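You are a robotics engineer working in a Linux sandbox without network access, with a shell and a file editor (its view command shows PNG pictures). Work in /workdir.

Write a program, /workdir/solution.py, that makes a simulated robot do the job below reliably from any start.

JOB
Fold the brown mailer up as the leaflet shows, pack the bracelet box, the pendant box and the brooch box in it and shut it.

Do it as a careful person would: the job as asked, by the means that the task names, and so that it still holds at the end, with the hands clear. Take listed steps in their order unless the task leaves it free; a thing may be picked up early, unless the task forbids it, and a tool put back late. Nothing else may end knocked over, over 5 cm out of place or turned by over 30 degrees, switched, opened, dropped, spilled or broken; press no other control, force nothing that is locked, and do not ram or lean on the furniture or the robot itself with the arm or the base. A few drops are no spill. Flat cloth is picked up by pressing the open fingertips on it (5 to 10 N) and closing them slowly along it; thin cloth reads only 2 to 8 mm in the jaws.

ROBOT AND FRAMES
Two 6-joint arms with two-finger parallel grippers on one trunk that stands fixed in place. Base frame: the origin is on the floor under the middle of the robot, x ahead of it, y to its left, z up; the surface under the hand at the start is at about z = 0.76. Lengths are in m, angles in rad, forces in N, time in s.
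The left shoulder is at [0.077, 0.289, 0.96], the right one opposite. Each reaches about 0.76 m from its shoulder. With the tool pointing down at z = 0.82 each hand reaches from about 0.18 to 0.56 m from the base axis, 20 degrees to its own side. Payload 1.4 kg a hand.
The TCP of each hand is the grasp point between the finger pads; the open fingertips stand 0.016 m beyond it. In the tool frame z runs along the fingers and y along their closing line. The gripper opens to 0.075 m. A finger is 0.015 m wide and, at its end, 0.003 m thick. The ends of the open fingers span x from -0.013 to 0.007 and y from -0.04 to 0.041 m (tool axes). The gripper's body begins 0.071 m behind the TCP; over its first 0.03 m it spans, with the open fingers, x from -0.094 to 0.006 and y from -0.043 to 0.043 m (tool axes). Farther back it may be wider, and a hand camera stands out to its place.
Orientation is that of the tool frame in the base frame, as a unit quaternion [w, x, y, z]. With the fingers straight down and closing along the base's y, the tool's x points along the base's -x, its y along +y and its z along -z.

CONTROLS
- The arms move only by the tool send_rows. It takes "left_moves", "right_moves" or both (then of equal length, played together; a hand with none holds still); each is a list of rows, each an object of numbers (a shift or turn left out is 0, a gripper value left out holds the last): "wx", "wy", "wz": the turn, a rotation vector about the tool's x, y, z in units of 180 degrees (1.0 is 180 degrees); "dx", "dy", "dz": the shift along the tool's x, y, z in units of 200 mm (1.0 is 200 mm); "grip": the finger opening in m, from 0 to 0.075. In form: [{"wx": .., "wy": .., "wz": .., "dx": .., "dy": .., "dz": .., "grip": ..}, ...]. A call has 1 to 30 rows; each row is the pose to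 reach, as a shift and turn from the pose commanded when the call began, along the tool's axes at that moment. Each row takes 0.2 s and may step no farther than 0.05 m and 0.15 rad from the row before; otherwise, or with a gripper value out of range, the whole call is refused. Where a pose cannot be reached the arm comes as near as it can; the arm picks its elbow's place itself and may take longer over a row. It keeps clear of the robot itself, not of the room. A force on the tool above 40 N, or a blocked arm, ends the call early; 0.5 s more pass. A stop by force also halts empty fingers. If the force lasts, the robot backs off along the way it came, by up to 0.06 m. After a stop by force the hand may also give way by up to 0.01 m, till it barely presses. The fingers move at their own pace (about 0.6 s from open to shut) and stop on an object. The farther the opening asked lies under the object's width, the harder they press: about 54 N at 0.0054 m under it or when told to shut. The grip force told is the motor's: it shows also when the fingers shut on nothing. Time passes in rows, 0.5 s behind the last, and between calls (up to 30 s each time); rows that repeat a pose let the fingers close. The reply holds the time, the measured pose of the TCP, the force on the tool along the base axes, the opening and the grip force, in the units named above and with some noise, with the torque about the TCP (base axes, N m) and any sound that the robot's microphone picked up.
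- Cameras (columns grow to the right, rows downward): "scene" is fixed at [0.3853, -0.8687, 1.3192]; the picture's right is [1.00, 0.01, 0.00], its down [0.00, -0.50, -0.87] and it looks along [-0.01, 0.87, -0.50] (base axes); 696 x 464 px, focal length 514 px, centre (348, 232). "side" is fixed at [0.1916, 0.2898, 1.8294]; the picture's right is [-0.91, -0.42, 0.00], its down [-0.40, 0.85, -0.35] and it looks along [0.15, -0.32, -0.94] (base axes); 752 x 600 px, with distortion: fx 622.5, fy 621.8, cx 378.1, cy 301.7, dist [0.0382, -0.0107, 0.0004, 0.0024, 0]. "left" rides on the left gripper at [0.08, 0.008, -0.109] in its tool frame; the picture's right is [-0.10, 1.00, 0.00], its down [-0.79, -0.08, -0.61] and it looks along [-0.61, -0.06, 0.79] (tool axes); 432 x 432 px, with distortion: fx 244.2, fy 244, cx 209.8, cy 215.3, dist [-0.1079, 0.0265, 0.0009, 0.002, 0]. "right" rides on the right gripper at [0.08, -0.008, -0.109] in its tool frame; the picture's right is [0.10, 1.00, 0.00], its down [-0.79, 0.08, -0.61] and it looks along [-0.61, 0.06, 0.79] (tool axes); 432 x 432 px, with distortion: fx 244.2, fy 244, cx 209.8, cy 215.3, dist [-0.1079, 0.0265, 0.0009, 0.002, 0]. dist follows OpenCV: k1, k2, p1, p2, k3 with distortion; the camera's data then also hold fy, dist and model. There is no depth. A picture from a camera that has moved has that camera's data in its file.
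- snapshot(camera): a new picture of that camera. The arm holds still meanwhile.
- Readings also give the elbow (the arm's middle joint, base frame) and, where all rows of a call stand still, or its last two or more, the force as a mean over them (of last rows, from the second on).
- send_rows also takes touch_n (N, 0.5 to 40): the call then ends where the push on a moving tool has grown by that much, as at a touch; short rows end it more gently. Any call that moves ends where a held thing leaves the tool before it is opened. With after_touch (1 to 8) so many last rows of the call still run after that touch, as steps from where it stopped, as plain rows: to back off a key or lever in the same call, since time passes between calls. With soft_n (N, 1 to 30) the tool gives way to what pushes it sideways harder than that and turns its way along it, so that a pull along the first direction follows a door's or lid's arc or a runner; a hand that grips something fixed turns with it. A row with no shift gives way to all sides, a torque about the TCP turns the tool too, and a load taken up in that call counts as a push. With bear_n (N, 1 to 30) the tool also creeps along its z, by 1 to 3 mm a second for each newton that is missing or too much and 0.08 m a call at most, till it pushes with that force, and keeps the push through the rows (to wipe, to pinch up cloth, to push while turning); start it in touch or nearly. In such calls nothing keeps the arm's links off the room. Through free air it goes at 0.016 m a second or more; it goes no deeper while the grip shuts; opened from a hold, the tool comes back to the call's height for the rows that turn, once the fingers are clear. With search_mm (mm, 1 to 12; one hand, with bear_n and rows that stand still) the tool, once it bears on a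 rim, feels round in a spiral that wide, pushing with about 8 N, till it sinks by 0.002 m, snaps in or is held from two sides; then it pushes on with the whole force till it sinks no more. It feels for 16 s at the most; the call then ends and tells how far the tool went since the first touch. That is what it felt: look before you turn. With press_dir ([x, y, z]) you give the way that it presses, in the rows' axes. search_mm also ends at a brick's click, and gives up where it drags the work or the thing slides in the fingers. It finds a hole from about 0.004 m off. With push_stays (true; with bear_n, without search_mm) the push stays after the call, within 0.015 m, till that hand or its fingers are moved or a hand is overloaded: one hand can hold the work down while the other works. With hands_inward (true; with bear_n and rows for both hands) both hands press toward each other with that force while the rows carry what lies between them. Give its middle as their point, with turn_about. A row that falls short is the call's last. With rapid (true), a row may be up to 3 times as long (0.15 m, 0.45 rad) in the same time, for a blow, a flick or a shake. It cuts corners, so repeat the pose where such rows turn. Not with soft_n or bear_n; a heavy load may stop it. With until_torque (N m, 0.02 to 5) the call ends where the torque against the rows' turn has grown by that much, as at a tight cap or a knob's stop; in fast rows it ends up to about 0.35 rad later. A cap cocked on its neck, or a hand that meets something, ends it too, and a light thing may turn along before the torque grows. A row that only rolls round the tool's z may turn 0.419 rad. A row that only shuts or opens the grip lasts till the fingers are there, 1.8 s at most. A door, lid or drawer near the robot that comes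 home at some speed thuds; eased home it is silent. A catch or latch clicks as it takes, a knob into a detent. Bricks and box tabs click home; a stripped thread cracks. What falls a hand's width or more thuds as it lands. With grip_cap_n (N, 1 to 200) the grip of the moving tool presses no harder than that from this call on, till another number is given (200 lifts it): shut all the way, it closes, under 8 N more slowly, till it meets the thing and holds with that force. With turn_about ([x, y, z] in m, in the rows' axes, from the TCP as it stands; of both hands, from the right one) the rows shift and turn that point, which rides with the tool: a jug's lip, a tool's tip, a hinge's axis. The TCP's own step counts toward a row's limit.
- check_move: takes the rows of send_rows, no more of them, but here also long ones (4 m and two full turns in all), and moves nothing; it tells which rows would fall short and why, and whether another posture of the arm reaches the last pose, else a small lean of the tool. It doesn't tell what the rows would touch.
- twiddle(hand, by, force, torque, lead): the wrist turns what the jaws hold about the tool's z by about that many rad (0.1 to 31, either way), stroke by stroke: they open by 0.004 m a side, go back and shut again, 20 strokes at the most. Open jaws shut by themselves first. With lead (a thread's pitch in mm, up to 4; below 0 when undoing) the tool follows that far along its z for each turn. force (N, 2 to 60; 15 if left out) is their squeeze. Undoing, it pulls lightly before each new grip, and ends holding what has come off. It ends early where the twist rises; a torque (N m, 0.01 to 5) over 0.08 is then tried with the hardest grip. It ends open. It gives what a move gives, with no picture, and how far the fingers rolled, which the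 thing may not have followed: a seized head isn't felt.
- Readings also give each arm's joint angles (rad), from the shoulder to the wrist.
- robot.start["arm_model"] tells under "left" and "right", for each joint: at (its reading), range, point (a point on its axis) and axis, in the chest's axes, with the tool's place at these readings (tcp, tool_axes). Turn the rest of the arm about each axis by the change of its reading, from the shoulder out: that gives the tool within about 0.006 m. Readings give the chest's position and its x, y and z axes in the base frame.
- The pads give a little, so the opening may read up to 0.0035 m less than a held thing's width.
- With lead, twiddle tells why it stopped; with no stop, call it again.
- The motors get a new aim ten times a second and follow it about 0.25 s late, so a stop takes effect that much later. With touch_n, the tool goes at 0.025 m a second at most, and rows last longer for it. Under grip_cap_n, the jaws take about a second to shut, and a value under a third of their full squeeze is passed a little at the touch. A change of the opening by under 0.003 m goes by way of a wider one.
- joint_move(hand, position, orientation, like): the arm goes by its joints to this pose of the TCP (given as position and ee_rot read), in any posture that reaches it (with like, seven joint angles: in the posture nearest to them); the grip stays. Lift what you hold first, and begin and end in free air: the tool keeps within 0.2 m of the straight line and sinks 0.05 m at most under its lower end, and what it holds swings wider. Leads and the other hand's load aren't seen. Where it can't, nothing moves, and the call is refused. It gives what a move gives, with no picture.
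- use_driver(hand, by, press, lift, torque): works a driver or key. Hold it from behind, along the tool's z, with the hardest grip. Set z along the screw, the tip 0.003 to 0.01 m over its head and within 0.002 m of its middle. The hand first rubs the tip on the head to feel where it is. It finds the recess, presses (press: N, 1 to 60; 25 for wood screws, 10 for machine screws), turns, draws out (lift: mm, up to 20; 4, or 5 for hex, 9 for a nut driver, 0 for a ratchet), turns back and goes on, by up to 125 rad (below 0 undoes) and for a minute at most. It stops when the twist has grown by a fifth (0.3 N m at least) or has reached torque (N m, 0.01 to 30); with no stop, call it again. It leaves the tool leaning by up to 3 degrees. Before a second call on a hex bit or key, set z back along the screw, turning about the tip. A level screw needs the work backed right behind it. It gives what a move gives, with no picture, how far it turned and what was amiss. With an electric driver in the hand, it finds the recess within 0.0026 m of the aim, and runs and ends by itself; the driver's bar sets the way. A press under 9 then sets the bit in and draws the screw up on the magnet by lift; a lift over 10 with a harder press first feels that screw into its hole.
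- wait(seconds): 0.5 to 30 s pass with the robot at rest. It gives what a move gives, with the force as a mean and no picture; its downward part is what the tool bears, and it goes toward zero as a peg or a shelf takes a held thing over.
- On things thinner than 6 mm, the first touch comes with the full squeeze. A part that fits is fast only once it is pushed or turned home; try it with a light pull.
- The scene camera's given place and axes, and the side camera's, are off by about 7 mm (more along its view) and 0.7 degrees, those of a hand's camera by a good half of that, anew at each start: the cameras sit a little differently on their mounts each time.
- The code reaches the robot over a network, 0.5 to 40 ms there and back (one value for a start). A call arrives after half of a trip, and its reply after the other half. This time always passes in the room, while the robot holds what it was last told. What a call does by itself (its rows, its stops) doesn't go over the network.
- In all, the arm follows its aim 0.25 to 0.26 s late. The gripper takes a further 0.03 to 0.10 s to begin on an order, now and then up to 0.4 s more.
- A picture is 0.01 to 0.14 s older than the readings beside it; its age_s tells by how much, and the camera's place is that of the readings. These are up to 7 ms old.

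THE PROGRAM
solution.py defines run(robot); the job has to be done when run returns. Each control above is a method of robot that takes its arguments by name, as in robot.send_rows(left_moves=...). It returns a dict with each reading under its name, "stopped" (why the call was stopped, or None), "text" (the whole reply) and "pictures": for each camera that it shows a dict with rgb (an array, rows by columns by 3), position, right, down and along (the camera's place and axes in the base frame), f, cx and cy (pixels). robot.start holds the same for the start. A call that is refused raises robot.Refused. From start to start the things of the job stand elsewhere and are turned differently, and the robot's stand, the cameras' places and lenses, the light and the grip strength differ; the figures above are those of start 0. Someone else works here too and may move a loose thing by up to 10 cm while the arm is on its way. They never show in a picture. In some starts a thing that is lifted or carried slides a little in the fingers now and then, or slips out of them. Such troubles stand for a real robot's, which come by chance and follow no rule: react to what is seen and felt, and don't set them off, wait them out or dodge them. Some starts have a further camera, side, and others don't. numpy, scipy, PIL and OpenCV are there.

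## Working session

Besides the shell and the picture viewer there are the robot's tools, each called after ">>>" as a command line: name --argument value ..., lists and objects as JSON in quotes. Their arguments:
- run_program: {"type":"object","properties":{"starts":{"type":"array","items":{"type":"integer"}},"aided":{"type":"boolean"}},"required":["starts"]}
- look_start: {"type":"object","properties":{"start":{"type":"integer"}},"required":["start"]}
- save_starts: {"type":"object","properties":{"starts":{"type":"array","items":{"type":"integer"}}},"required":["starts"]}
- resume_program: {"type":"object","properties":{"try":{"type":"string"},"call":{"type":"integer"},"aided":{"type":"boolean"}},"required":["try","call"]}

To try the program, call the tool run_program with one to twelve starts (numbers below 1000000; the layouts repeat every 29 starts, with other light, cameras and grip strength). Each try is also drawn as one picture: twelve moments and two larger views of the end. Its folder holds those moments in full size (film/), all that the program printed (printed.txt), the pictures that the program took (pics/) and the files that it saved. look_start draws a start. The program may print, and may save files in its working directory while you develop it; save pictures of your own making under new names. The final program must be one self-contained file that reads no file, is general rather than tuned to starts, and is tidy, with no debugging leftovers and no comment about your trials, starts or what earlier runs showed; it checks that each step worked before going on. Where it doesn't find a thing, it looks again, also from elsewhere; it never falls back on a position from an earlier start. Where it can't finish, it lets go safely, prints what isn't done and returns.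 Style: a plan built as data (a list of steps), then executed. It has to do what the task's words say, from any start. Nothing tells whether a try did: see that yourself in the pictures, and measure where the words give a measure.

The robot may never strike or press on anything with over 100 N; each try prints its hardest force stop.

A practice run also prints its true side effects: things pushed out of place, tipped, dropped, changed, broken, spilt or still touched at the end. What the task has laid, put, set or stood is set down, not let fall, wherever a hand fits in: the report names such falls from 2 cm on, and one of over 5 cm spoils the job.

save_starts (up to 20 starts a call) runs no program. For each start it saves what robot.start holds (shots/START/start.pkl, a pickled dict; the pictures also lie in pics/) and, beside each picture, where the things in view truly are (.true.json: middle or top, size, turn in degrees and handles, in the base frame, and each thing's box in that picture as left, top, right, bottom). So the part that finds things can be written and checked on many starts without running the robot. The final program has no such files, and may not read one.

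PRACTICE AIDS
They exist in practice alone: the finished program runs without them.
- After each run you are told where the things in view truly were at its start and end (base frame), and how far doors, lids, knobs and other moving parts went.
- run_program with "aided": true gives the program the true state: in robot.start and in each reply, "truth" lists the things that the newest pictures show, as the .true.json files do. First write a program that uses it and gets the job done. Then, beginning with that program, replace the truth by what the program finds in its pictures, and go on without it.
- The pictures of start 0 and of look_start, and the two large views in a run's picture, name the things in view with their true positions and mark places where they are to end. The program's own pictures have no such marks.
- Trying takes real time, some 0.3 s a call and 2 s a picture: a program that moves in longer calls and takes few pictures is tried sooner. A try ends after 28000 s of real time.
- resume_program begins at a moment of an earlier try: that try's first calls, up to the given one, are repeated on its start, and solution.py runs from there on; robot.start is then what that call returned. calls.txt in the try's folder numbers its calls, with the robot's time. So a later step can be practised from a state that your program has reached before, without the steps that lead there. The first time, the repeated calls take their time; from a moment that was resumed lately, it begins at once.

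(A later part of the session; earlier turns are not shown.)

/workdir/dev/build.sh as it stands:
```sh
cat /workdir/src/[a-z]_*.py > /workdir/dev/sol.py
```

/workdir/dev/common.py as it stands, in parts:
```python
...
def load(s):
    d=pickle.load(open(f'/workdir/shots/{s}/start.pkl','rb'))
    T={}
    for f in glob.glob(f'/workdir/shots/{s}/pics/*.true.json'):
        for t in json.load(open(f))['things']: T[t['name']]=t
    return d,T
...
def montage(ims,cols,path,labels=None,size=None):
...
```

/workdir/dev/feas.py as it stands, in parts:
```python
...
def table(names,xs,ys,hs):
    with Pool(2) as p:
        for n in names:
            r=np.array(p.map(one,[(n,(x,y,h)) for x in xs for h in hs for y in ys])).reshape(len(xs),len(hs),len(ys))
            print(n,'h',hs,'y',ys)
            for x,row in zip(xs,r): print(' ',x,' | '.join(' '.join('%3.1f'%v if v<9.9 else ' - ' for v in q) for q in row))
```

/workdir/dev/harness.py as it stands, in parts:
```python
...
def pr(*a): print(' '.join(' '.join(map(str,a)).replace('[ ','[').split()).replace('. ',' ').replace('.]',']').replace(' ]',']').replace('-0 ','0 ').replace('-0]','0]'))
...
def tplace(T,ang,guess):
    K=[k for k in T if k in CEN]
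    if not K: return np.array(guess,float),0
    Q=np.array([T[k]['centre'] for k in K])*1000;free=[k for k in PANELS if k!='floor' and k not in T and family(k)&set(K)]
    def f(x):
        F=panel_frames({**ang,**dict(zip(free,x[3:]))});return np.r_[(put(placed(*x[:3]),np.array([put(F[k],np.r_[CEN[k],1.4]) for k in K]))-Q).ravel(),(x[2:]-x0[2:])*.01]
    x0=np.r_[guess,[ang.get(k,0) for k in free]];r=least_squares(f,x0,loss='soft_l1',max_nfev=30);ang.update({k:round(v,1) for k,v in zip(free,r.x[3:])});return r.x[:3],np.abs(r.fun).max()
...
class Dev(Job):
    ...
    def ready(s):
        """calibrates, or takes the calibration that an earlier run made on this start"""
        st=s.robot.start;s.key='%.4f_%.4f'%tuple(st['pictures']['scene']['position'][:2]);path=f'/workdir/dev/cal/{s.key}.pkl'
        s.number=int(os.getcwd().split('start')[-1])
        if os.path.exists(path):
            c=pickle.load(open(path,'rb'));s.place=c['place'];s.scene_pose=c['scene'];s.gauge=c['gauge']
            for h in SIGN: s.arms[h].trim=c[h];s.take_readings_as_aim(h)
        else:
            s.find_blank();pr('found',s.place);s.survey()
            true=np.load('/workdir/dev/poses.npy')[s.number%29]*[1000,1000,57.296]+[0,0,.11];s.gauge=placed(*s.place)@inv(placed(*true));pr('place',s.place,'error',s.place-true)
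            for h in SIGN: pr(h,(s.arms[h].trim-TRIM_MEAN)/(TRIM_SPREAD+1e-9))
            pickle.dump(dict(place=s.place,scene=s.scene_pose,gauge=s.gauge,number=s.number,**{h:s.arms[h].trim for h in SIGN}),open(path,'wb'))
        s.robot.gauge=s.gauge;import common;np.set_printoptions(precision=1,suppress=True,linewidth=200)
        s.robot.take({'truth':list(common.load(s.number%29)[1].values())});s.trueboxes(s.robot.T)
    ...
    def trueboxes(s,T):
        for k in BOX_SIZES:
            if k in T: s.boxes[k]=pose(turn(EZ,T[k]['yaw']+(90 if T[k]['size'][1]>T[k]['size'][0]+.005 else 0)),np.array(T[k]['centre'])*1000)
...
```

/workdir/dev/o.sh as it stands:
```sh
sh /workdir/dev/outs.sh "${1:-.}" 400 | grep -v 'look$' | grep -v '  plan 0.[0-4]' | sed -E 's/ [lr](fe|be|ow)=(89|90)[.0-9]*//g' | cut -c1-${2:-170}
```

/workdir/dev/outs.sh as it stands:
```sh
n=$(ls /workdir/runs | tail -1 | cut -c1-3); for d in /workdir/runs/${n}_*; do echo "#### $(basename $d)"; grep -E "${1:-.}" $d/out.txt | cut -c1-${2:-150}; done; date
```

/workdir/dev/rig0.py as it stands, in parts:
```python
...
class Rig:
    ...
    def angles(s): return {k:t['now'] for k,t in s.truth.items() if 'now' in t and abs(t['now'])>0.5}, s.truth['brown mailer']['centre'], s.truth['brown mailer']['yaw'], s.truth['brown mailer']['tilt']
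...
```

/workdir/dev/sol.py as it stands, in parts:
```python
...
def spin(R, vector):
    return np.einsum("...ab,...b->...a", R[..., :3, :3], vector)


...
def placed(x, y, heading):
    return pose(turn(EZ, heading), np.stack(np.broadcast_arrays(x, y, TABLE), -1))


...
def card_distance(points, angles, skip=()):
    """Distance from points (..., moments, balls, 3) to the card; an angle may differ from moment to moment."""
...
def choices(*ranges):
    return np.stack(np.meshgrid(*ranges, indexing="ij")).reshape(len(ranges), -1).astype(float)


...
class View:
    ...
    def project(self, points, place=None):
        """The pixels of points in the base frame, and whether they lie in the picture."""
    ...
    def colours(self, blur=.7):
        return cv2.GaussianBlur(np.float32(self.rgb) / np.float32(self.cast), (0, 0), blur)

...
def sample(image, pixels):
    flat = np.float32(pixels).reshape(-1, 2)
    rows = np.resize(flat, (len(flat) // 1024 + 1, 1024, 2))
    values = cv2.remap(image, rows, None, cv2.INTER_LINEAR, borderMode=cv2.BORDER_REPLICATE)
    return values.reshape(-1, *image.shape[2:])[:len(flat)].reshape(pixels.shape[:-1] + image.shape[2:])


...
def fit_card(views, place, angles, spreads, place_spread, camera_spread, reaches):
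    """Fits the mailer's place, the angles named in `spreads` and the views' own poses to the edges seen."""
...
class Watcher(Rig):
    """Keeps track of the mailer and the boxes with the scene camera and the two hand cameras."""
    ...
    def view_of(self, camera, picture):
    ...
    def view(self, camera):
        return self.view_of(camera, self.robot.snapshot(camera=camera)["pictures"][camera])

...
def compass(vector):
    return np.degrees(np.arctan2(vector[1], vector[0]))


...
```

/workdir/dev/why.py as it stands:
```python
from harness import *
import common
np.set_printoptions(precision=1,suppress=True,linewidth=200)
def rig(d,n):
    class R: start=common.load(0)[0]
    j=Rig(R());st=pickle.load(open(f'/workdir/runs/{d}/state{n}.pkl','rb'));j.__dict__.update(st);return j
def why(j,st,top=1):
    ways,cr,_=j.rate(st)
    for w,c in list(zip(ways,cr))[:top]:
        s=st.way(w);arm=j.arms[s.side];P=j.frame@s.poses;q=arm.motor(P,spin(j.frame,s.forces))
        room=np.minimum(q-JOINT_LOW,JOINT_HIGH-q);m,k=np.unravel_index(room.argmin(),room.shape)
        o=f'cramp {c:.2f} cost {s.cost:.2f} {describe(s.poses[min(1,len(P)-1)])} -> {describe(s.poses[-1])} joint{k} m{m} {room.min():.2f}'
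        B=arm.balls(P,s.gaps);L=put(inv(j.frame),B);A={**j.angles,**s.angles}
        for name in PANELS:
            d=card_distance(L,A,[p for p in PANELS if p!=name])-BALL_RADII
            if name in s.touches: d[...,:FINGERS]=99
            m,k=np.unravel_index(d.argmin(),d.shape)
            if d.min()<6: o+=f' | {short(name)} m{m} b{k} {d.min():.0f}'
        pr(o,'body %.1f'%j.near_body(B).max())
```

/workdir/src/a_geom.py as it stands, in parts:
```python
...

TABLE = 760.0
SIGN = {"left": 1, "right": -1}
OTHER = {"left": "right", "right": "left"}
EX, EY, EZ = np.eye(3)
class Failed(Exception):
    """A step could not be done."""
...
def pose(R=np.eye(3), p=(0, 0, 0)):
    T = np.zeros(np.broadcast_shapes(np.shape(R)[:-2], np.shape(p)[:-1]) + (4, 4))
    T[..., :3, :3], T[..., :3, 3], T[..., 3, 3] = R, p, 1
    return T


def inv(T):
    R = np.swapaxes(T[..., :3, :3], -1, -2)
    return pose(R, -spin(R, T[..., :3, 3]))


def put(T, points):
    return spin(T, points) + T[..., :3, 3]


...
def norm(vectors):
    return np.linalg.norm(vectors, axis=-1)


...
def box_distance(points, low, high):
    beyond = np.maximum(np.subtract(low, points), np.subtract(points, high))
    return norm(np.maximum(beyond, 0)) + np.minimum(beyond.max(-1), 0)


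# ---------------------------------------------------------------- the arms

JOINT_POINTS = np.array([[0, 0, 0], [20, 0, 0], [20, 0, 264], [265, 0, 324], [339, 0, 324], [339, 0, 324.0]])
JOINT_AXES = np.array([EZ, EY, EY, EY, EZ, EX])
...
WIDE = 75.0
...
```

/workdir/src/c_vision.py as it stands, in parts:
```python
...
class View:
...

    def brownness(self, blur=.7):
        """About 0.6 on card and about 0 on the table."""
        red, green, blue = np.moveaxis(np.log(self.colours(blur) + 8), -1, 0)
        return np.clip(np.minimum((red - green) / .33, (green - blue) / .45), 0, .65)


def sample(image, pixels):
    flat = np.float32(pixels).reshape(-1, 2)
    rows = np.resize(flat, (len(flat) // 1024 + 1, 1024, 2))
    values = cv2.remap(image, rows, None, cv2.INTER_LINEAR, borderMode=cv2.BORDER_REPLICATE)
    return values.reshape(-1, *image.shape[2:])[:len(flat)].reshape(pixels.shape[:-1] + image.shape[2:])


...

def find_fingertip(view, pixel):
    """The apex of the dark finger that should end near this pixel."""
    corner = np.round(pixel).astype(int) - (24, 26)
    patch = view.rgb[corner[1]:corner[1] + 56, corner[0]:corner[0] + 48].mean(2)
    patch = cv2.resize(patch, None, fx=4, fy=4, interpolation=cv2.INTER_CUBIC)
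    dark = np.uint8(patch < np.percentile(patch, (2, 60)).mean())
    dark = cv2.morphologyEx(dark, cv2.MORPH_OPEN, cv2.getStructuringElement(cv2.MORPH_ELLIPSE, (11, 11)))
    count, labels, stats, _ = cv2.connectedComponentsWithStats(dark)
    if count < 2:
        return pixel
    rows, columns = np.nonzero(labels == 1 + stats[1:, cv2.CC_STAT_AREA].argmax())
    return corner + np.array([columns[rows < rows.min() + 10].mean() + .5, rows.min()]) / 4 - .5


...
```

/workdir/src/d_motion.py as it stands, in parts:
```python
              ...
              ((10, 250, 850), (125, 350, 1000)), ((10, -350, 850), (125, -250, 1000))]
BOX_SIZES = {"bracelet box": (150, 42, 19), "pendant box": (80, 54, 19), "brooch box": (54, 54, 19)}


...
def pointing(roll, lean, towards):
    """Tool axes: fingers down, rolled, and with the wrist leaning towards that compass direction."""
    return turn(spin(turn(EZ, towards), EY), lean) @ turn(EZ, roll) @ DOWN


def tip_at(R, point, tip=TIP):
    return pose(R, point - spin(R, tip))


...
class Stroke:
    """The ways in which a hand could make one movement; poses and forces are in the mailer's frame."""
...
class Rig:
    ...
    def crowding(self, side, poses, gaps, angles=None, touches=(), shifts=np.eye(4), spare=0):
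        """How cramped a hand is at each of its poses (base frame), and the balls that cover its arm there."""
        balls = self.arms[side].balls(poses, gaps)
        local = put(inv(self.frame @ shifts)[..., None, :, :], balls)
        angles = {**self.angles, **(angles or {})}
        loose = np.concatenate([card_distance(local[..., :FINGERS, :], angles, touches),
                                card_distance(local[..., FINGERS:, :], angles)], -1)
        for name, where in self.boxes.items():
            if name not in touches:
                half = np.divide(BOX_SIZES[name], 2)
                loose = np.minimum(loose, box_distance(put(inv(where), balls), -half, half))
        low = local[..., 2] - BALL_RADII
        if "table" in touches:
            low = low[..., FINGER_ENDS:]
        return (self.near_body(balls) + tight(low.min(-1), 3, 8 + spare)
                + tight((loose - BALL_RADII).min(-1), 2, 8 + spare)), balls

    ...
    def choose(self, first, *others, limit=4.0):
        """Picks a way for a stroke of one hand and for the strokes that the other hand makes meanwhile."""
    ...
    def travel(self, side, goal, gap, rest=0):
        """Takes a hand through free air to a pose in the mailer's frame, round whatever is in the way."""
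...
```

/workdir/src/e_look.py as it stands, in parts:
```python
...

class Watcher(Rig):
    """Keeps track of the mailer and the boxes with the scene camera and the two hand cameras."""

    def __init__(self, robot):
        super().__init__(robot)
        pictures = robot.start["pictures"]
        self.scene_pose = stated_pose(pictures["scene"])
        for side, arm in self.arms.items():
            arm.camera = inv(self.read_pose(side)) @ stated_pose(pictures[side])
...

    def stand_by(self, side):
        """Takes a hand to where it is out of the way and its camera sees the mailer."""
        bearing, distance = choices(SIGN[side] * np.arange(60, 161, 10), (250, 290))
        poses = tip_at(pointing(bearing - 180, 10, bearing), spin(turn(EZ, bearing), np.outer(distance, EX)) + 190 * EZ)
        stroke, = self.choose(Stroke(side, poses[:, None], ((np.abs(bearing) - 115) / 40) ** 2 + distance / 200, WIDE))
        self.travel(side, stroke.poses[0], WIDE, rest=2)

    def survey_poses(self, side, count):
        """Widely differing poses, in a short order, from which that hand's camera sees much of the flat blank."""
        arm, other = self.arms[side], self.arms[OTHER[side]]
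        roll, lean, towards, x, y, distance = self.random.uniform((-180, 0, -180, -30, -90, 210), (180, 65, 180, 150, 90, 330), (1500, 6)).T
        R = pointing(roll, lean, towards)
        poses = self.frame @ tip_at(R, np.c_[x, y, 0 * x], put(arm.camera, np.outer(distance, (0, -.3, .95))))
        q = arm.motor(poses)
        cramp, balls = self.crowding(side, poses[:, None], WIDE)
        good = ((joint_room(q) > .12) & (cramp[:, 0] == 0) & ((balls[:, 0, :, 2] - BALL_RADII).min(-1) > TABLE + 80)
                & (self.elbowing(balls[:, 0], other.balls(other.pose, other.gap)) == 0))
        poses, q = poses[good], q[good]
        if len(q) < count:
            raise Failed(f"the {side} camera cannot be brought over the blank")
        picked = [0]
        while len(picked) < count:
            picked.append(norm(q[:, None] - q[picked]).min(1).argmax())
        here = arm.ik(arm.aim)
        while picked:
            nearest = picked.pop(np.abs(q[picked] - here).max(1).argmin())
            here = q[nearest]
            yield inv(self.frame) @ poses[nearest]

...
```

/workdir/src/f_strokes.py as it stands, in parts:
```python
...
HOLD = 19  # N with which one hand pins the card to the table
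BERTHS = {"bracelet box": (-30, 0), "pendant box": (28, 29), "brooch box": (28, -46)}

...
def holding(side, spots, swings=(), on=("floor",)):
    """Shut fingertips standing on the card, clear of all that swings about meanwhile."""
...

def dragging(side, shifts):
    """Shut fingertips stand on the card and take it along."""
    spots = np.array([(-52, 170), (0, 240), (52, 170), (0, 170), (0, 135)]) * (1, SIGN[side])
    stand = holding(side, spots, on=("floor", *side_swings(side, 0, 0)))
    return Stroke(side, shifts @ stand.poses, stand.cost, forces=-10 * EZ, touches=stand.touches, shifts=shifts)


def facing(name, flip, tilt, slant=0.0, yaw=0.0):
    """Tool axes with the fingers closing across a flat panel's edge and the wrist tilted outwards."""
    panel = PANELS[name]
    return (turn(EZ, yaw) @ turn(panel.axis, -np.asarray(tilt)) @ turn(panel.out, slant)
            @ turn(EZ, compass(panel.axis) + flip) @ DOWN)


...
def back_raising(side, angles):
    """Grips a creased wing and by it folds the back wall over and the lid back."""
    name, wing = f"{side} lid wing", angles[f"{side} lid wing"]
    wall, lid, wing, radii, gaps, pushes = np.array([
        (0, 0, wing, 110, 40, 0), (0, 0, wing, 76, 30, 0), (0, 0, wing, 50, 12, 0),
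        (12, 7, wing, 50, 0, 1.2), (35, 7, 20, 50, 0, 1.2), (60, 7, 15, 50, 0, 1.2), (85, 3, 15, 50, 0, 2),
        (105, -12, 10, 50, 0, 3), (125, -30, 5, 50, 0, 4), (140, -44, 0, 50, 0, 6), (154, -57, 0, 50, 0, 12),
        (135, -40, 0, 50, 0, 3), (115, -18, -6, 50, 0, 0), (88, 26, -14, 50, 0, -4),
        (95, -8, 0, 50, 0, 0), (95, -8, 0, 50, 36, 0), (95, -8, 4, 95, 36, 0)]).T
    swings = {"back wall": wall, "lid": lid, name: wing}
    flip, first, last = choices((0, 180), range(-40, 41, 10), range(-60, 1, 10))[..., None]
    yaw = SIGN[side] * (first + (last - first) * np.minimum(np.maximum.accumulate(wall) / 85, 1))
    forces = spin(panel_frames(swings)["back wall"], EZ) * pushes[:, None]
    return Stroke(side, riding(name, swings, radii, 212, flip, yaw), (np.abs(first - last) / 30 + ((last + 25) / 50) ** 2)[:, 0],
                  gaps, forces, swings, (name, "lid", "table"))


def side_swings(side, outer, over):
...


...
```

>>> resume_program --try "061_start24" --call 312 --aided true

```text
start 24: the program ran to its end; ended at 826 s after 82 calls; force stops 0; side effects: none; picture: runs/063_start24/film.png
truly, at the start (base frame, m): brown mailer middle [0.396, 0.149, 0.761], turned -69.0 degrees; bracelet box middle [0.24, -0.19, 0.769], turned 79.0 degrees; brown mailer inside top [0.399, 0.151, 0.763], turned -69.0 degrees; pendant box middle [0.34, -0.249, 0.769], turned 52.0 degrees; brooch box middle [0.554, -0.144, 0.769], turned -35.0 degrees; brown mailer front wall middle [0.3, 0.114, 0.761], turned to 0.0 degrees (shut 90.0, open 0.0); brown mailer right front ear middle [0.349, -0.012, 0.761], turned to -0.0 degrees (shut 90.0, open 0.0); brown mailer left front ear middle [0.254, 0.241, 0.761], turned to -0.0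 degrees (shut 90.0, open 0.0); brown mailer right outer wall middle [0.446, 0.015, 0.761], turned to 0.0 degrees (shut 90.0, open 0.0); brown mailer left outer wall middle [0.345, 0.284, 0.761], turned to 0.0 degrees (shut 90.0, open 0.0); brown mailer right wall top middle [0.46, -0.022, 0.761], turned to 0.0 degrees (shut 90.0, open 0.0); brown mailer left wall top middle [0.331, 0.321, 0.761], turned to 0.0 degrees (shut 90.0, open 0.0); brown mailer right inner wall middle [0.473, -0.058, 0.761], turned to 0.0 degrees (shut 90.0, open 0.0); brown mailer back wall middle [0.491, 0.185, 0.761], turned to -0.0 degrees (shut 90.0, open 0.0); brown mailer left inner wall middle [0.318, 0.357, 0.761], turned to 0.0 degrees (shut 90.0, open 0.0); brown mailer right back ear middle [0.537, 0.058, 0.761], turned to 0.0 degrees (shut 90.0, open 0.0)
truly, at the end (base frame, m): brown mailer middle [0.422, 0.129, 0.761], turned -86.0 degrees; bracelet box middle [0.384, 0.128, 0.772], turned 92.0 degrees; brown mailer inside top [0.426, 0.129, 0.763], turned -86.0 degrees; pendant box middle [0.451, 0.157, 0.772], turned 96.0 degrees; brooch box middle [0.453, 0.07, 0.772], turned 93.0 degrees; brown mailer right wall top middle [0.43, 0.024, 0.833], turned to 80.7 degrees (shut 90.0, open 0.0); brown mailer left wall top middle [0.414, 0.233, 0.833], turned to 76.2 degrees (shut 90.0, open 0.0); brown mailer right front ear middle [0.392, 0.021, 0.797], turned to 89.6 degrees (shut 90.0, open 0.0); brown mailer left front ear middle [0.376, 0.231, 0.797], turned to 89.6 degrees (shut 90.0, open 0.0); brown mailer right outer wall middle [0.43, 0.02, 0.797], turned to 89.7 degrees (shut 90.0, open 0.0); brown mailer right inner wall middle [0.43, 0.027, 0.799], turned to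 98.7 degrees (shut 90.0, open 0.0); brown mailer right lid wing middle [0.43, 0.035, 0.804], turned to 96.2 degrees (shut 90.0, open 0.0); brown mailer left outer wall middle [0.414, 0.237, 0.797], turned to 89.8 degrees (shut 90.0, open 0.0); brown mailer left inner wall middle [0.415, 0.23, 0.799], turned to 103.0 degrees (shut 90.0, open 0.0); brown mailer left lid wing middle [0.416, 0.223, 0.804], turned to 95.9 degrees (shut 90.0, open 0.0); brown mailer right back ear middle [0.466, 0.026, 0.795], turned to 89.6 degrees (shut 90.0, open 0.0)
truly, parts that move: brown mailer front wall turns from 90 (shut) to 0 (open) degrees: 0 at the start, 0 to 88.3 on the way, 86.7 at the end; brown mailer right front ear turns from 90 (shut) to 0 (open) degrees: -0 at the start, -0 to 89.6 on the way, 89.6 at the end; brown mailer left front ear turns from 90 (shut) to 0 (open) degrees: -0 at the start, -0 to 89.9 on the way, 89.6 at the end; brown mailer right outer wall turns from 90 (shut) to 0 (open) degrees: 0 at the start, 0 to 89.7 on the way, 89.7 at the end; brown mailer left outer wall turns from 90 (shut) to 0 (open) degrees: 0 at the start, 0 to 90.3 on the way, 89.8 at the end; brown mailer right wall top turns from 90 (shut) to 0 (open) degrees: 0 at the start, 0 to 80.7 on the way, 80.7 at the end; brown mailer left wall top turns from 90 (shut) to 0 (open) degrees: 0 at the start, 0 to 78.9 on the way, 76.2 at the end; brown mailer right inner wall turns from 90 (shut) to 0 (open) degrees: 0 at the start, 0 to 99.3 on the way, 98.7 at the end
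```

```bash
cd /workdir; sh dev/o.sh
```

```text
#### 063_start24
  plan 1.90 2.45 l r0 l30 t-180 @[-16 105  44] | r r53 l94 t-93 @[171 -64 215]
315 grip l tip[-16 105 44] F[0 0 0] gap 8.4 lag[-0.6 0.3 0.7] fw=86.9 rwt=80.2 lwt=77.3 riw=99.1 bw=84.0 liw=102.9 llw=3.4 l=-27.7 off[1.1 -0.1 0.4]
318 grip r tip[169 -63 211] F[0 0 0] gap 2.0 lag[-1.8 1.1 -3.2] off[1.1 -0.1 0.3]
320 top r tip[107 -63 181] F[0 0 -2] gap 2.0 lag[0 0.6 2.6] tf=122.8 off[1 -0.1 0.3]
325 forward r tip[-27 -63 168] F[0 1 -3] gap 2.0 lag[0 0.5 2.2] lwt=76.6 bw=85.6 l=33.1 tf=87.8 off[-1.3 -0.7 0]
333 look l=4.5 tf=69.2
[418 116.6 1] fw=87 bw=86 l=4 tf=69 lwt=77 liw=103 llw=3 rwt=80 riw=99
== state 333  clock 674 real 98
336 grip l tip[41 54 213] F[0 0 0] gap 2.0 lag[-0.8 -0.7 0.3]
337 held l tip[42 56 210] F[0 0 -6] gap 2.0 lag[-0.6 1.2 -2.8]
339 m8 r tip[ 60 -112 130] F[-1 1 0] lag[2 -1.5 -3.8] rlw=70.0 off[-1.8 -0.7 -0.6]
340 mNone r tip[66 -52 130] F[1 3 0] lag[-0.4 -1.6 -3.4] l=3.4 rlw=166.3 tf=70.5 off[-0.8 1.4 0.4]
341 dwelt r tip[66 -52 130] F[1 2 0] off[-0.8 1.4 0.4]
344 off rlw=96.3 tf=69.8 off[-0.8 1.1 0.4]
[417.2 117.8 1.4] fw=88 bw=86 l=3 tf=69 lwt=77 liw=103 llw=3 rwt=80 riw=99 rlw=96
== state 351  clock 715 real 175
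354 grip r tip[43 -53 214] F[0 0 -1] gap 2.0 lag[-0.5 1 -0.4]
355 held r tip[40 -53 210] F[0 0 -6] gap 2.0 lag[-1.3 0.9 -3] l=4.9 tf=70.6
357 m8 l tip[59 113 130] F[-2 -1 1] lag[2 2.8 -2.9] llw=71.1 off[-0.5 0.5 0.8]
358 mNone l tip[66 55 129] F[1 -1 -1] lag[-0.6 4.1 -3.5] llw=165.9 l=4.1 tf=71.5 off[-1.1 -0.2 0.7]
359 dwelt l tip[66 55 129] F[1 -1 0] off[-1 -0.2 0.7]
362 off llw=96.1 off[-1.6 0.3 0.4]
369 look l=5.0 tf=69.1
[416.1 117.9 1.9] fw=87 bw=85 l=5 tf=69 lwt=77 liw=103 llw=96 rwt=80 riw=99 rlw=96
== state 369  clock 761 real 261
372 grip r tip[38 -75 211] F[1 1 0] gap 2.0 lag[-1.5 0 -1.2] tf=81.0 off[5 7.7 3.8] e7 TILT 3
373 m7 r tip[-46 -75 111] F[-1 0 0] gap 2.0 lag[-3.2 -0.1 -0.5] bw=91.1 l=59.2 tf=105.9 off[5.9 11.3 3.2] e9 TILT 2
374 mNone r tip[-54 -75 91] F[0 2 -2] gap 2.0 lag[-0.7 0.1 1.9] l=67.2 tf=101.7 off[4.6 11.4 1.9] e6 TILT 1
376 held l tip[-9 34 108] F[0 0 0] lag[0.9 -0.6 -1.5] bw=90.0 off[3.9 11.8 1.9] e5 TILT 1
378 off bw=90.9 l=66.1 off[4.6 12 2.7]
379 m3 l tip[-12 34 98] F[-1 1 -3] lag[1.4 -1.4 -1.4] l=72.5 tf=100.3 off[4.6 12.1 2.7]
380 m4 l tip[-15 34 87] F[-1 1 -2] lag[1.6 -1.4 0] l=79.7 tf=97.2 off[4.6 12.1 2.7]
381 mNone l tip[-16 34 69] F[0 0 -3] lag[2 -1 -3.6] l=91.0 tf=88.6 off[4.7 12.3 2.7]
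382 pressed l tip[-16 34 69] F[0 0 -4] lag[2 -1 -3.7] off[4.7 12.3 2.7]
383 off off[4.6 12.2 2.7]
388 look bw=89.9
[420.3 130.2 4.6] fw=87 bw=90 l=91 tf=89 lwt=76 liw=103 llw=96 rwt=81 riw=99 rlw=96
[420.3 130.2 4.6] fw=87 bw=90 l=91 tf=89 lwt=76 liw=103 llw=96 rwt=81 riw=99 rlw=96
== state 394  clock 826 real 366
end clock 826 real 366 cpu 7
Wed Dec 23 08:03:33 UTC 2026
```

```bash
cd /workdir/dev; cp -r ../src ../src_063; python3 -c "
from common import *
fs=sorted(glob.glob('/workdir/runs/063_start24/pics/*.png'))[-3:]
ims=[cv2.imread(n)[:,:,::-1] for n in fs]
ims[2]=ims[2][150:366,250:466]
montage(ims,3,'a.png',size=(400,400))"; grep -h heard ../runs/063_start24/calls.txt | tail -3
```

```text
(no output)
```

View /workdir/tmp/a.png

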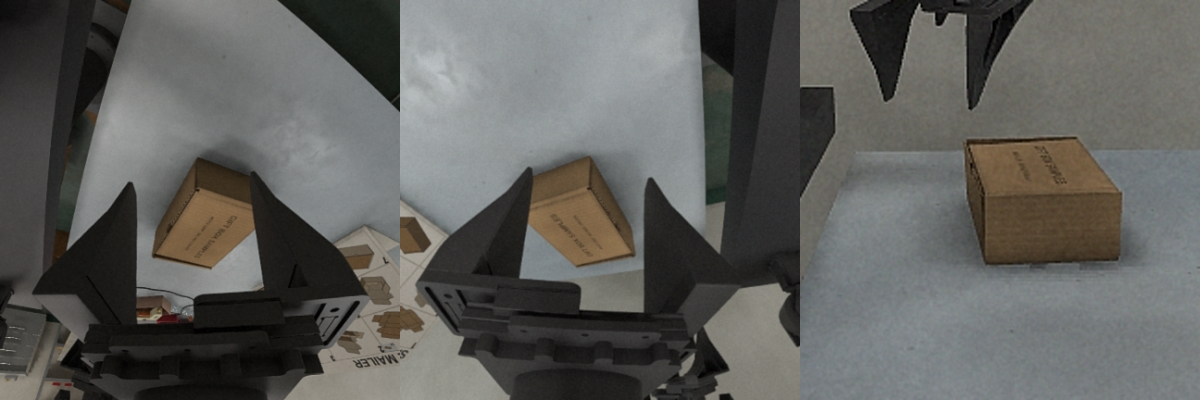

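```bash
cd /workdir/dev; cat > q.py <<'E'
from why import *
for run in '061','063':
  L=pickle.load(open(f'/workdir/runs/{run}_start24/log.pkl','rb'))
  for e in L:
    if e['cam']!='right': continue
    T=e['truth'];p,_=tplace(T,e['ang'],e['place']);o=[]
    for k in BOX_SIZES:
        for e2 in L:
            if abs(e2['n']-e['n'])<2 and k in e2['truth']: o.append(f"{k[:4]} {put(inv(placed(*p)),np.array(e2['truth'][k]['centre'])*1000).round()} {e2['truth'][k]['yaw']-p[2]:.0f}");break
    pr(run,e['n'],*o)
E
python3 q.py
```

```text
061 272 brac [-24 3 12] 93 pend [-48 -393 9] 57 broo [157 -271 9] -30
061 286 brac [-34 4 12] 89 pend [26 30 12] 89 broo [150 -273 9] -31
061 300 brac [-34 5 12] 89 pend [26 30 12] 89 broo [29 -57 12] 90
061 311 brac [-34 4 12] 88 pend [26 29 12] 89 broo [29 -58 12] 89
061 330 brac [-35 4 12] 89 pend [27 30 12] 89 broo [29 -58 12] 90
061 351 brac [-9 5 12] 88 pend [39 30 12] 90 broo [38 -58 12] 88
061 372 brac [-9 6 12] 89 pend [39 30 12] 90 broo [37 -58 12] 89
061 399 brac [-11 4 12] 88 pend [39 28 12] 90 broo [37 -61 12] 90
063 332 brac [-36 4 12] 89 pend [27 30 12] 89 broo [28 -56 12] 89
063 350 brac [-35 4 12] 89 pend [27 30 12] 89 broo [27 -57 12] 89
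063 368 brac [-35 5 12] 88 pend [27 30 12] 89 broo [28 -57 12] 89
063 387 brac [-38 2 12] 88 pend [31 26 12] 92 broo [26 -61 12] 89
063 393 brac [-38 2 12] 88 pend [31 26 12] 92 broo [26 -61 12] 89
```

```bash
cd /workdir/dev; cat > vw.py <<'E'
from why import *
class R0:
    def __init__(s,d): s.start=d
def watcher(n):
    d,T=common.load(n);j=Watcher(R0(d));Dev.trueboxes(j,T);j.place=np.load('poses.npy')[n%29]*[1000,1000,57.296]
    v=j.view_of('scene',d['pictures']['scene']);f=fit_card([v],j.place,j.angles,{},[1e-3]*3,(.02,15),(14,9,5,3,3));return j,v
def outline(im,v,where,name,c=(0,255,0),k=1):
    P=put(where,choices(*[(-.5,.5)]*3).T*BOX_SIZES[name]);cv2.polylines(im,[cv2.convexHull(((v.project(P)[0]+.5)*k).astype(np.int32))],True,c)
E
cat > q.py <<'E'
from vw import *
S={k:[] for k in [*BOX_SIZES,'cside','cring','card']};ims=[];V={}
for n in [*range(30),44,58,100,257,1003,5004,77777,123456,900001]:
    j,v=watcher(n);V[n]=(j.boxes,j.place,v);c=np.log(v.colours()+8);F=np.dstack([c[...,0]-c[...,1],c[...,1]-c[...,2],c[...,1]])
    px,ins=v.project(choices(range(250,660,10),range(-300,400,10),[TABLE]).T);t=sample(F,px[ins]);F[...,2]-=np.median(t[np.abs(t[:,:2]).max(1)<.07,2])
    def at(P): return np.median(sample(F,v.project(P)[0]),0)
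    for k,w in j.boxes.items(): S[k].append(at(put(w,choices((-.35,.35),(-.3,0,.3),(.5,)).T*BOX_SIZES[k])))
    w=j.boxes['brooch box'];N=np.array([EX,-EX,EY,-EY]);nn=N[np.argmin(spin(w,N)[:,1])];S['cside'].append(at(put(w,nn[None]*27)));S['cring'].append(at(put(w,N*45-9*EZ)));S['card'].append(at(put(j.frame,choices((-40,40),(-80,0,80),(3,)).T)))
np.set_printoptions(precision=2)
for k,a in S.items(): print(k,np.min(a,0),np.median(a,0),np.max(a,0))
pickle.dump(V,open('../tmp/V.pkl','wb'))
E
python3 q.py
```

```text
bracelet box [ 0.6  -0.2  -1.18] [ 1.1  -0.13 -1.01] [ 1.31 -0.01 -0.47]
pendant box [-0.2  -0.5  -1.06] [-0.11 -0.42 -0.73] [-0.   -0.14 -0.3 ]
brooch box [0.06 0.11 0.05] [0.08 0.13 0.29] [0.1  0.14 0.35]
cside [ 0.06  0.08 -0.53] [0.09 0.14 0.14] [0.14 0.24 0.31]
cring [-0.   -0.   -0.25] [ 0.01  0.01 -0.05] [0.07 0.09 0.12]
card [ 0.18  0.27 -0.43] [ 0.21  0.29 -0.24] [ 0.22  0.3  -0.11]
```

```bash
cd /workdir; python3 - <<'E'
p='src/c_vision.py';s=open(p).read()
a=s.index('    def brownness');b=s.index('def sample')
s=s[:a]+'''    def hues(self, blur=.7):
        red, green, blue = np.moveaxis(np.log(self.colours(blur) + 8), -1, 0)
        return red - green, green - blue, green

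    def brownness(self, blur=.7):
        """About 0.6 on card and about 0 on the table."""
        red, yellow, _ = self.hues(blur)
        return np.clip(np.minimum(red / .33, yellow / .45), 0, .65)

    def likeness(self, name):
        """1 where the picture has the colour of that box and 0 where it has not."""
        red, yellow, _ = self.hues(1)
        if name == "bracelet box":
            return np.clip((red - 2 * np.maximum(yellow, 0) - .15) / .3, 0, 1)
        if name == "pendant box":
            return np.clip((-yellow - np.maximum(red, 0) - .04) / .12, 0, 1)
        return np.float32(np.interp(self.brownness(1), (.04, .19, .42, .55), (0, 1, 1, 0)))


'''+s[b:]
a=s.index('def find_fingertip')
s=s[:a]+'''def lying(name, x, y, yaw, floor=0):
    return pose(p=(floor + BOX_SIZES[name][2] / 2) * EZ) @ placed(x, y, yaw)


def find_box(view, name, spots):
    """The pose, near one of the spots, at which a box on the table fits the picture best, and how well (up to 1)."""
    size, eye = np.array(BOX_SIZES[name], float), view.pose[:3, 3]
    image = np.dstack([view.likeness(name), view.hues(1)[2], view.open])
    normals = np.repeat([EX, EY, -EX, -EY], 7, 0)
    rim = (normals + np.cross(EZ, normals) * np.tile(np.linspace(-.85, .85, 7), 4)[:, None] + EZ) * size / 2

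    def scores(places, widths):
        boxes = lying(name, *places.T)[:, None]
        top, out = put(boxes, rim), spin(boxes, normals)
        foot = top - size * EZ * (((eye - top) * out).sum(-1, keepdims=True) > 0)
        pixels, inside = view.project(np.stack([foot - np.multiply.outer(widths, out), top - 2 * np.multiply.outer(widths, out),
                                                foot + np.multiply.outer(widths, out)]))
        colour, light, seen = np.moveaxis(sample(image, pixels), -1, 0)
        contrast = (light[1] - light[2]) * (1 if name == "brooch box" else -1)
        match = (.8 * colour[0] + .2 * colour[1] - colour[2]) * np.interp(contrast, (-.05, .12), (.3, 1))
        return (match * inside.all(0) * seen.min(0)).mean((0, 2))

    pixels, inside = view.project(np.c_[spots, np.full(len(spots), TABLE + size[2])])
    spots = spots[inside & (sample(cv2.blur(image[..., 0] * view.open, (7, 7)), pixels) > .25)]
    if not len(spots):
        return None, 0
    number, yaw = choices(range(len(spots)), range(0, 90 if size[0] == size[1] else 180, 10))
    places = np.c_[spots[number.astype(int)], yaw]
    rated = np.concatenate([scores(part, [7]) for part in np.array_split(places, len(places) // 2000 + 1)])
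    best = places[rated.argmax()]
    for step in (2.5, 1.5, 1, .5, .3):
        near = best + step * choices(*[range(-2, 3)] * 3).T
        best = near[scores(near, [1.5, 3, 6]).argmax()]
    return lying(name, *best), scores(best[None], [6])[0]


'''+s[a:]
open(p,'w').write(s)
p='src/d_motion.py';s=open(p).read()
l='BOX_SIZES = {"bracelet box": (150, 42, 19), "pendant box": (80, 54, 19), "brooch box": (54, 54, 19)}\n'
open(p,'w').write(s.replace(l,''))
p='src/a_geom.py';s=open(p).read()
open(p,'w').write(s.replace('TABLE = 760.0\n','TABLE = 760.0\n'+l))
E
sh dev/build.sh; cd dev; cat > q.py <<'E'
from vw import *
V=pickle.load(open('../tmp/V.pkl','rb'));E={k:[] for k in BOX_SIZES};t=time.time()
for n,(B,place,v) in V.items():
    for k,w in B.items():
        f,s=find_box(v,k,choices(range(170,820,8),range(-480,600,8)).T)
        if f is None: print(n,k,'none');continue
        m=90 if 'broo' in k else 180;e=np.r_[(f-w)[:2,3],(compass(f[:,0])-compass(w[:,0])+m/2)%m-m/2]
        if np.abs(e).max()>9 or s<.7: pr(n,k,e,'%.2f'%s,w[:2,3])
        if np.abs(e).max()<20: E[k].append(np.r_[e,s*10])
for k in E: pr(k,np.mean(E[k],0),np.std(E[k],0))
print((time.time()-t)/len(V))
import json
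print({tuple(round(x*1000) for k in BOX_SIZES for x in common.load(n)[1][k]['size']) for n in V})
E
python3 q.py
```

```text
11 pendant box [-0.5 -2 1] 0.67 [560 -208]
16 bracelet box [0 -1.2 2] 0.39 [458 -196]
16 pendant box [-7.5 9 58.5] 0.43 [615 -215]
257 pendant box [-0.5 -2 -1] 0.47 [469 -247]
77777 bracelet box [2 -2 1.5] 0.66 [328 -269]
bracelet box [-0.6 0.7 0 9] [1.5 3.2 0.7 1.1]
pendant box [-0.4 0.1 -0.1 9.1] [1.3 3.2 1.1 1.1]
brooch box [-0.1 -0.3 0.1 9] [1 3.5 1.1 0.7]
0.6397388470478547
{(150, 42, 19, 80, 54, 19, 54, 54, 19)}
```

```bash
cd /workdir/dev; cat > q.py <<'E'
from vw import *
V=pickle.load(open('../tmp/V.pkl','rb'))
common.montage([V[n][2].rgb[170:440,130:630] for n in (16,257,11,15)],2,'a.png',(16,257,11,15))
for n in 16,257,11:
    B,_,v=V[n];w=B['pendant box'];F=np.dstack(v.hues());print(n,(100*sample(F,v.project(put(w,np.array([[30,15,9],[-30,-15,9],[0,45,-9.]])))[0])).round().ravel(),sample(v.open,v.project(put(w,np.array([[30,15,9],[-30,-15,9.]])))[0]))
E
python3 q.py
```

```text
16 [  0. -23. 479.  -0. -18. 467.   1.  -8. 485.] [1 1]
257 [ -8. -38. 442.   6.   9. 368.   0.   1. 492.] [1 0]
11 [-10. -40. 421. -11. -38. 430.  -9. -38. 434.] [1 1]
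```

View /workdir/tmp/a.png

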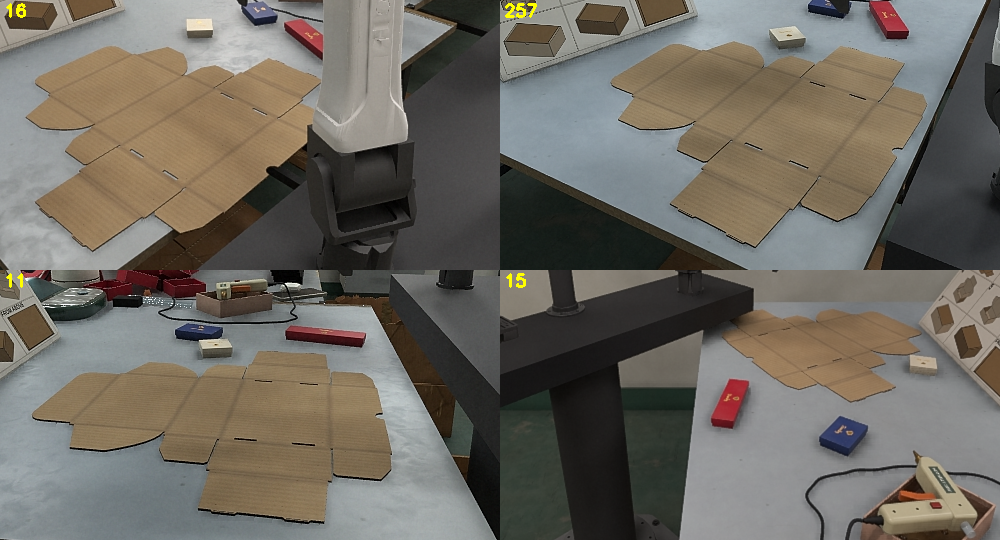

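```bash
cd /workdir; python3 - <<'E'
p='src/f_strokes.py';s=open(p).read()
s=s.replace('''{"bracelet box": (-30, 0), "pendant box": (28, 29), "brooch box": (28, -46)}''','''{"bracelet box": (35, 0), "pendant box": (-22, 29), "brooch box": (-22, -46)}''')
a=s.index('def dragging');b=s.index('def facing')
s=s[:a]+'''def dragging(side, shifts, angles):
    """Shut fingertips stand on the card and take it along."""
    flap = side_swings(side, 0, 0)
    if max(angles[name] for name in flap) < 8:
        stand = holding(side, np.multiply([(-52, 170), (0, 240), (52, 170), (0, 170), (0, 135)], (1, SIGN[side])), on=flap)
    else:
        stand = holding(side, np.multiply([(0, 75), (-20, 65)], (1, SIGN[side])))
    return Stroke(side, shifts @ stand.poses, stand.cost, forces=-10 * EZ, touches=stand.touches, shifts=shifts)


'''+s[b:]
s=s.replace('''    name, wing = f"{side} lid wing", angles[f"{side} lid wing"]
    wall, lid, wing, radii, gaps, pushes = np.array([
        (0, 0, wing, 110, 40, 0), (0, 0, wing, 76, 30, 0), (0, 0, wing, 50, 12, 0),
        (12, 7, wing, 50, 0, 1.2),''','''    name = f"{side} lid wing"
    start = angles["back wall"], angles["lid"], angles[name]
    wall, lid, wing, radii, gaps, pushes = np.array([
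        (*start, 110, 40, 0), (*start, 76, 30, 0), (*start, 50, 12, 0),
        (12, 7, start[2], 50, 0, 1.2),''').replace('''    swings = {"back wall": wall, "lid": lid, name: wing}
''','''    passed = np.maximum.accumulate(wall) <= min(start[0], 100)
    wall[passed], lid[passed] = start[:2]
    swings = {"back wall": wall, "lid": lid, name: wing}
''')
s+='''

def viewing(side, camera, target, bearing, lean, distance):
    """Poses in which the hand's camera has the target in the part of its picture that the fingers leave free."""
    roll, more_lean, aside, farther = choices(range(-90, 91, 15), range(-20, 21, 10), range(-45, 46, 15), (0, -40, -80))
    poses = tip_at(pointing(roll, lean + more_lean, bearing + aside), target, put(camera, np.outer(distance + farther, SIGHT)))
    cost = (roll / 90) ** 2 + (more_lean / 20) ** 2 + (aside / 40) ** 2 + (farther / 60) ** 2
    return Stroke(side, poses[:, None], cost, WIDE)
'''
s=s.replace('BERTHS =','SIGHT = np.array([0, -.36, .93])\nBERTHS =')
open('src/e_strokes.py','w').write(s)
import os;os.remove(p)
s=open('src/e_look.py').read();os.remove('src/e_look.py')
a=s.index('    def stand_by');b=s.index('    def survey_poses')
s=s[:a]+'''    def aim_camera(self, side, target, bearing, lean, distance):
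        stroke, = self.choose(viewing(side, self.arms[side].camera, target, bearing, lean, distance))
        self.travel(side, stroke.poses[0], WIDE, rest=2)

    def stand_by(self, side, aside=0):
        """Takes a hand to where it is out of the way and its camera sees the mailer."""
        self.aim_camera(side, (25, 20 * SIGN[side], 60), (105 + aside) * SIGN[side], 38, 380)

'''+s[b:]
s=s.rstrip()+'''

    def overviews(self):
        """Pictures of the table from above, one part after another, as long as more are asked for."""
        for side, x, y in OVERVIEWS:
            try:
                self.aim_camera(side, put(inv(self.frame), (x, y, TABLE)), 180 - self.place[2], 10, 360)
            except Failed:
                continue
            yield self.view(side)

    def spot(self, name, views, reach=None):
        """Updates a box's pose from the picture that shows it best; tells whether one does."""
        spots = choices(range(170, 820, 8), range(-480, 620, 8)).T
        if reach and name in self.boxes:
            spots = spots[norm(spots - self.boxes[name][:2, 3]) < reach]
        found = [(*find_box(view, name, spots), view.camera) for view in views]
        where, score, _ = max(found, key=lambda each: each[1] - .25 * (each[2] == "scene"))
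        if score > .45:
            self.boxes[name] = where
        return score > .45

    def scan_table(self):
        """Finds the three boxes, and the parts of the table on which a box could be put aside."""
        views = [self.view("scene"), *islice(self.overviews(), 3)]
        for name in BOX_SIZES:
            self.spot(name, views)
        seen, cluttered = False, False
        for view in views[1:] or views:
            pixels, inside = view.project(TABLE_GRID)
            inside &= sample(view.open, pixels) > 0
            red, yellow, light = sample(np.dstack(view.hues(1.5)), pixels).T
            grey = inside & (np.hypot(red, yellow) < .12)
            grey &= light > np.median(np.r_[light[grey], 0]) - .6
            seen, cluttered = seen | inside, cluttered | inside & ~grey
        covered = card_distance(put(inv(self.frame), TABLE_GRID), self.angles) < 12
        for name, where in self.boxes.items():
            covered |= distance_to_box(TABLE_GRID, name, where) < 25
        self.bare = seen & ~cluttered | covered & (TABLE_GRID[:, 0] > 280)

    def search_box(self, name):
        """Looks for a box all over the table."""
        if not any(self.spot(name, [view]) for view in chain([self.view("scene")], self.overviews())):
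            self.boxes.pop(name, None)
            raise Failed(f"the {name} is nowhere to be seen")


'''
s=s.replace('class Watcher','''TABLE_GRID = choices(range(180, 760, 5), range(-440, 100, 5), [TABLE]).T
OVERVIEWS = [("right", 300, -230), ("right", 440, -220), ("right", 580, -170),
             ("right", 450, 20), ("left", 340, 350), ("left", 560, 350)]


class Watcher''')
open('src/f_look.py','w').write('\n\n'+s)
p='src/a_geom.py';s=open(p).read()
s=s.replace('replace\n\nimport','replace\nfrom itertools import chain, islice\nfrom typing import Callable\n\nimport').replace('''

# ---------------------------------------------------------------- the arms''','''

def distance_to_box(points, name, where):
    half = np.divide(BOX_SIZES[name], 2)
    return box_distance(put(inv(where), points), -half, half)


# ---------------------------------------------------------------- the arms''')
open(p,'w').write(s)
p='src/d_motion.py';s=open(p).read()
s=s.replace('''                half = np.divide(BOX_SIZES[name], 2)
                loose = np.minimum(loose, box_distance(put(inv(where), balls), -half, half))''','''                loose = np.minimum(loose, distance_to_box(balls, name, where))''')
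open(p,'w').write(s)
E
sh dev/build.sh; cd dev; cat > q.py <<'E'
from why import *
j=rig('063_start24',369);j.boxes={}
for pl in (420,140,-3),(368,135,23),(280,186,0),(460,40,-20):
    j.place=np.array(pl,float)
    for h in SIGN: why(j,viewing(h,j.arms[h].camera,(25,20*SIGN[h],60),105*SIGN[h],38,380))
j.place=np.array([400,140,0.]);j.angles=dict.fromkeys(j.angles,0.)
for h,x,y in OVERVIEWS: why(j,viewing(h,j.arms[h].camera,put(inv(j.frame),(x,y,TABLE)),180,10,360))
E
python3 q.py | sed 's/->.*\]//'
```

```text
cramp 0.00 cost 0.14 r0 l38 t120 @[-75 145 238]  joint3 m0 0.30 body 0.0
cramp 0.00 cost 0.00 r0 l38 t-105 @[-43 -162 241]  joint3 m0 0.72 body 0.0
cramp 0.00 cost 0.00 r0 l38 t105 @[-41 161 242]  joint3 m0 0.33 body 0.0
cramp 0.00 cost 0.00 r0 l38 t-105 @[-43 -162 241]  joint3 m0 0.23 body 0.0
cramp 0.00 cost 0.59 r0 l38 t120 @[-52 125 212]  joint3 m0 0.16 body 0.0
cramp 0.00 cost 0.00 r0 l38 t-105 @[-43 -162 241]  joint3 m0 0.85 body 0.0
cramp 0.00 cost 0.14 r0 l38 t120 @[-75 145 238]  joint3 m0 0.19 body 0.0
cramp 0.00 cost 0.00 r0 l38 t-105 @[-43 -162 241]  joint3 m0 0.79 body 0.0
cramp 0.00 cost 0.00 r0 l10 t180 @[-162 -372 211]  joint3 m0 0.28 body 0.0
cramp 0.00 cost 0.00 r0 l10 t180 @[-22 -362 211]  joint3 m0 0.31 body 0.0
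cramp 0.00 cost 0.25 r0 l20 t180 @[ 82 -312 197]  joint3 m0 0.44 body 0.0
cramp 0.00 cost 0.25 r0 l20 t180 @[-48 -122 197]  joint3 m0 0.32 body 0.0
cramp 0.00 cost 0.00 r0 l10 t180 @[-120 211 211]  joint3 m0 0.32 body 0.0
cramp 0.00 cost 0.25 r0 l20 t180 @[64 211 197]  joint3 m0 0.52 body 0.0
```

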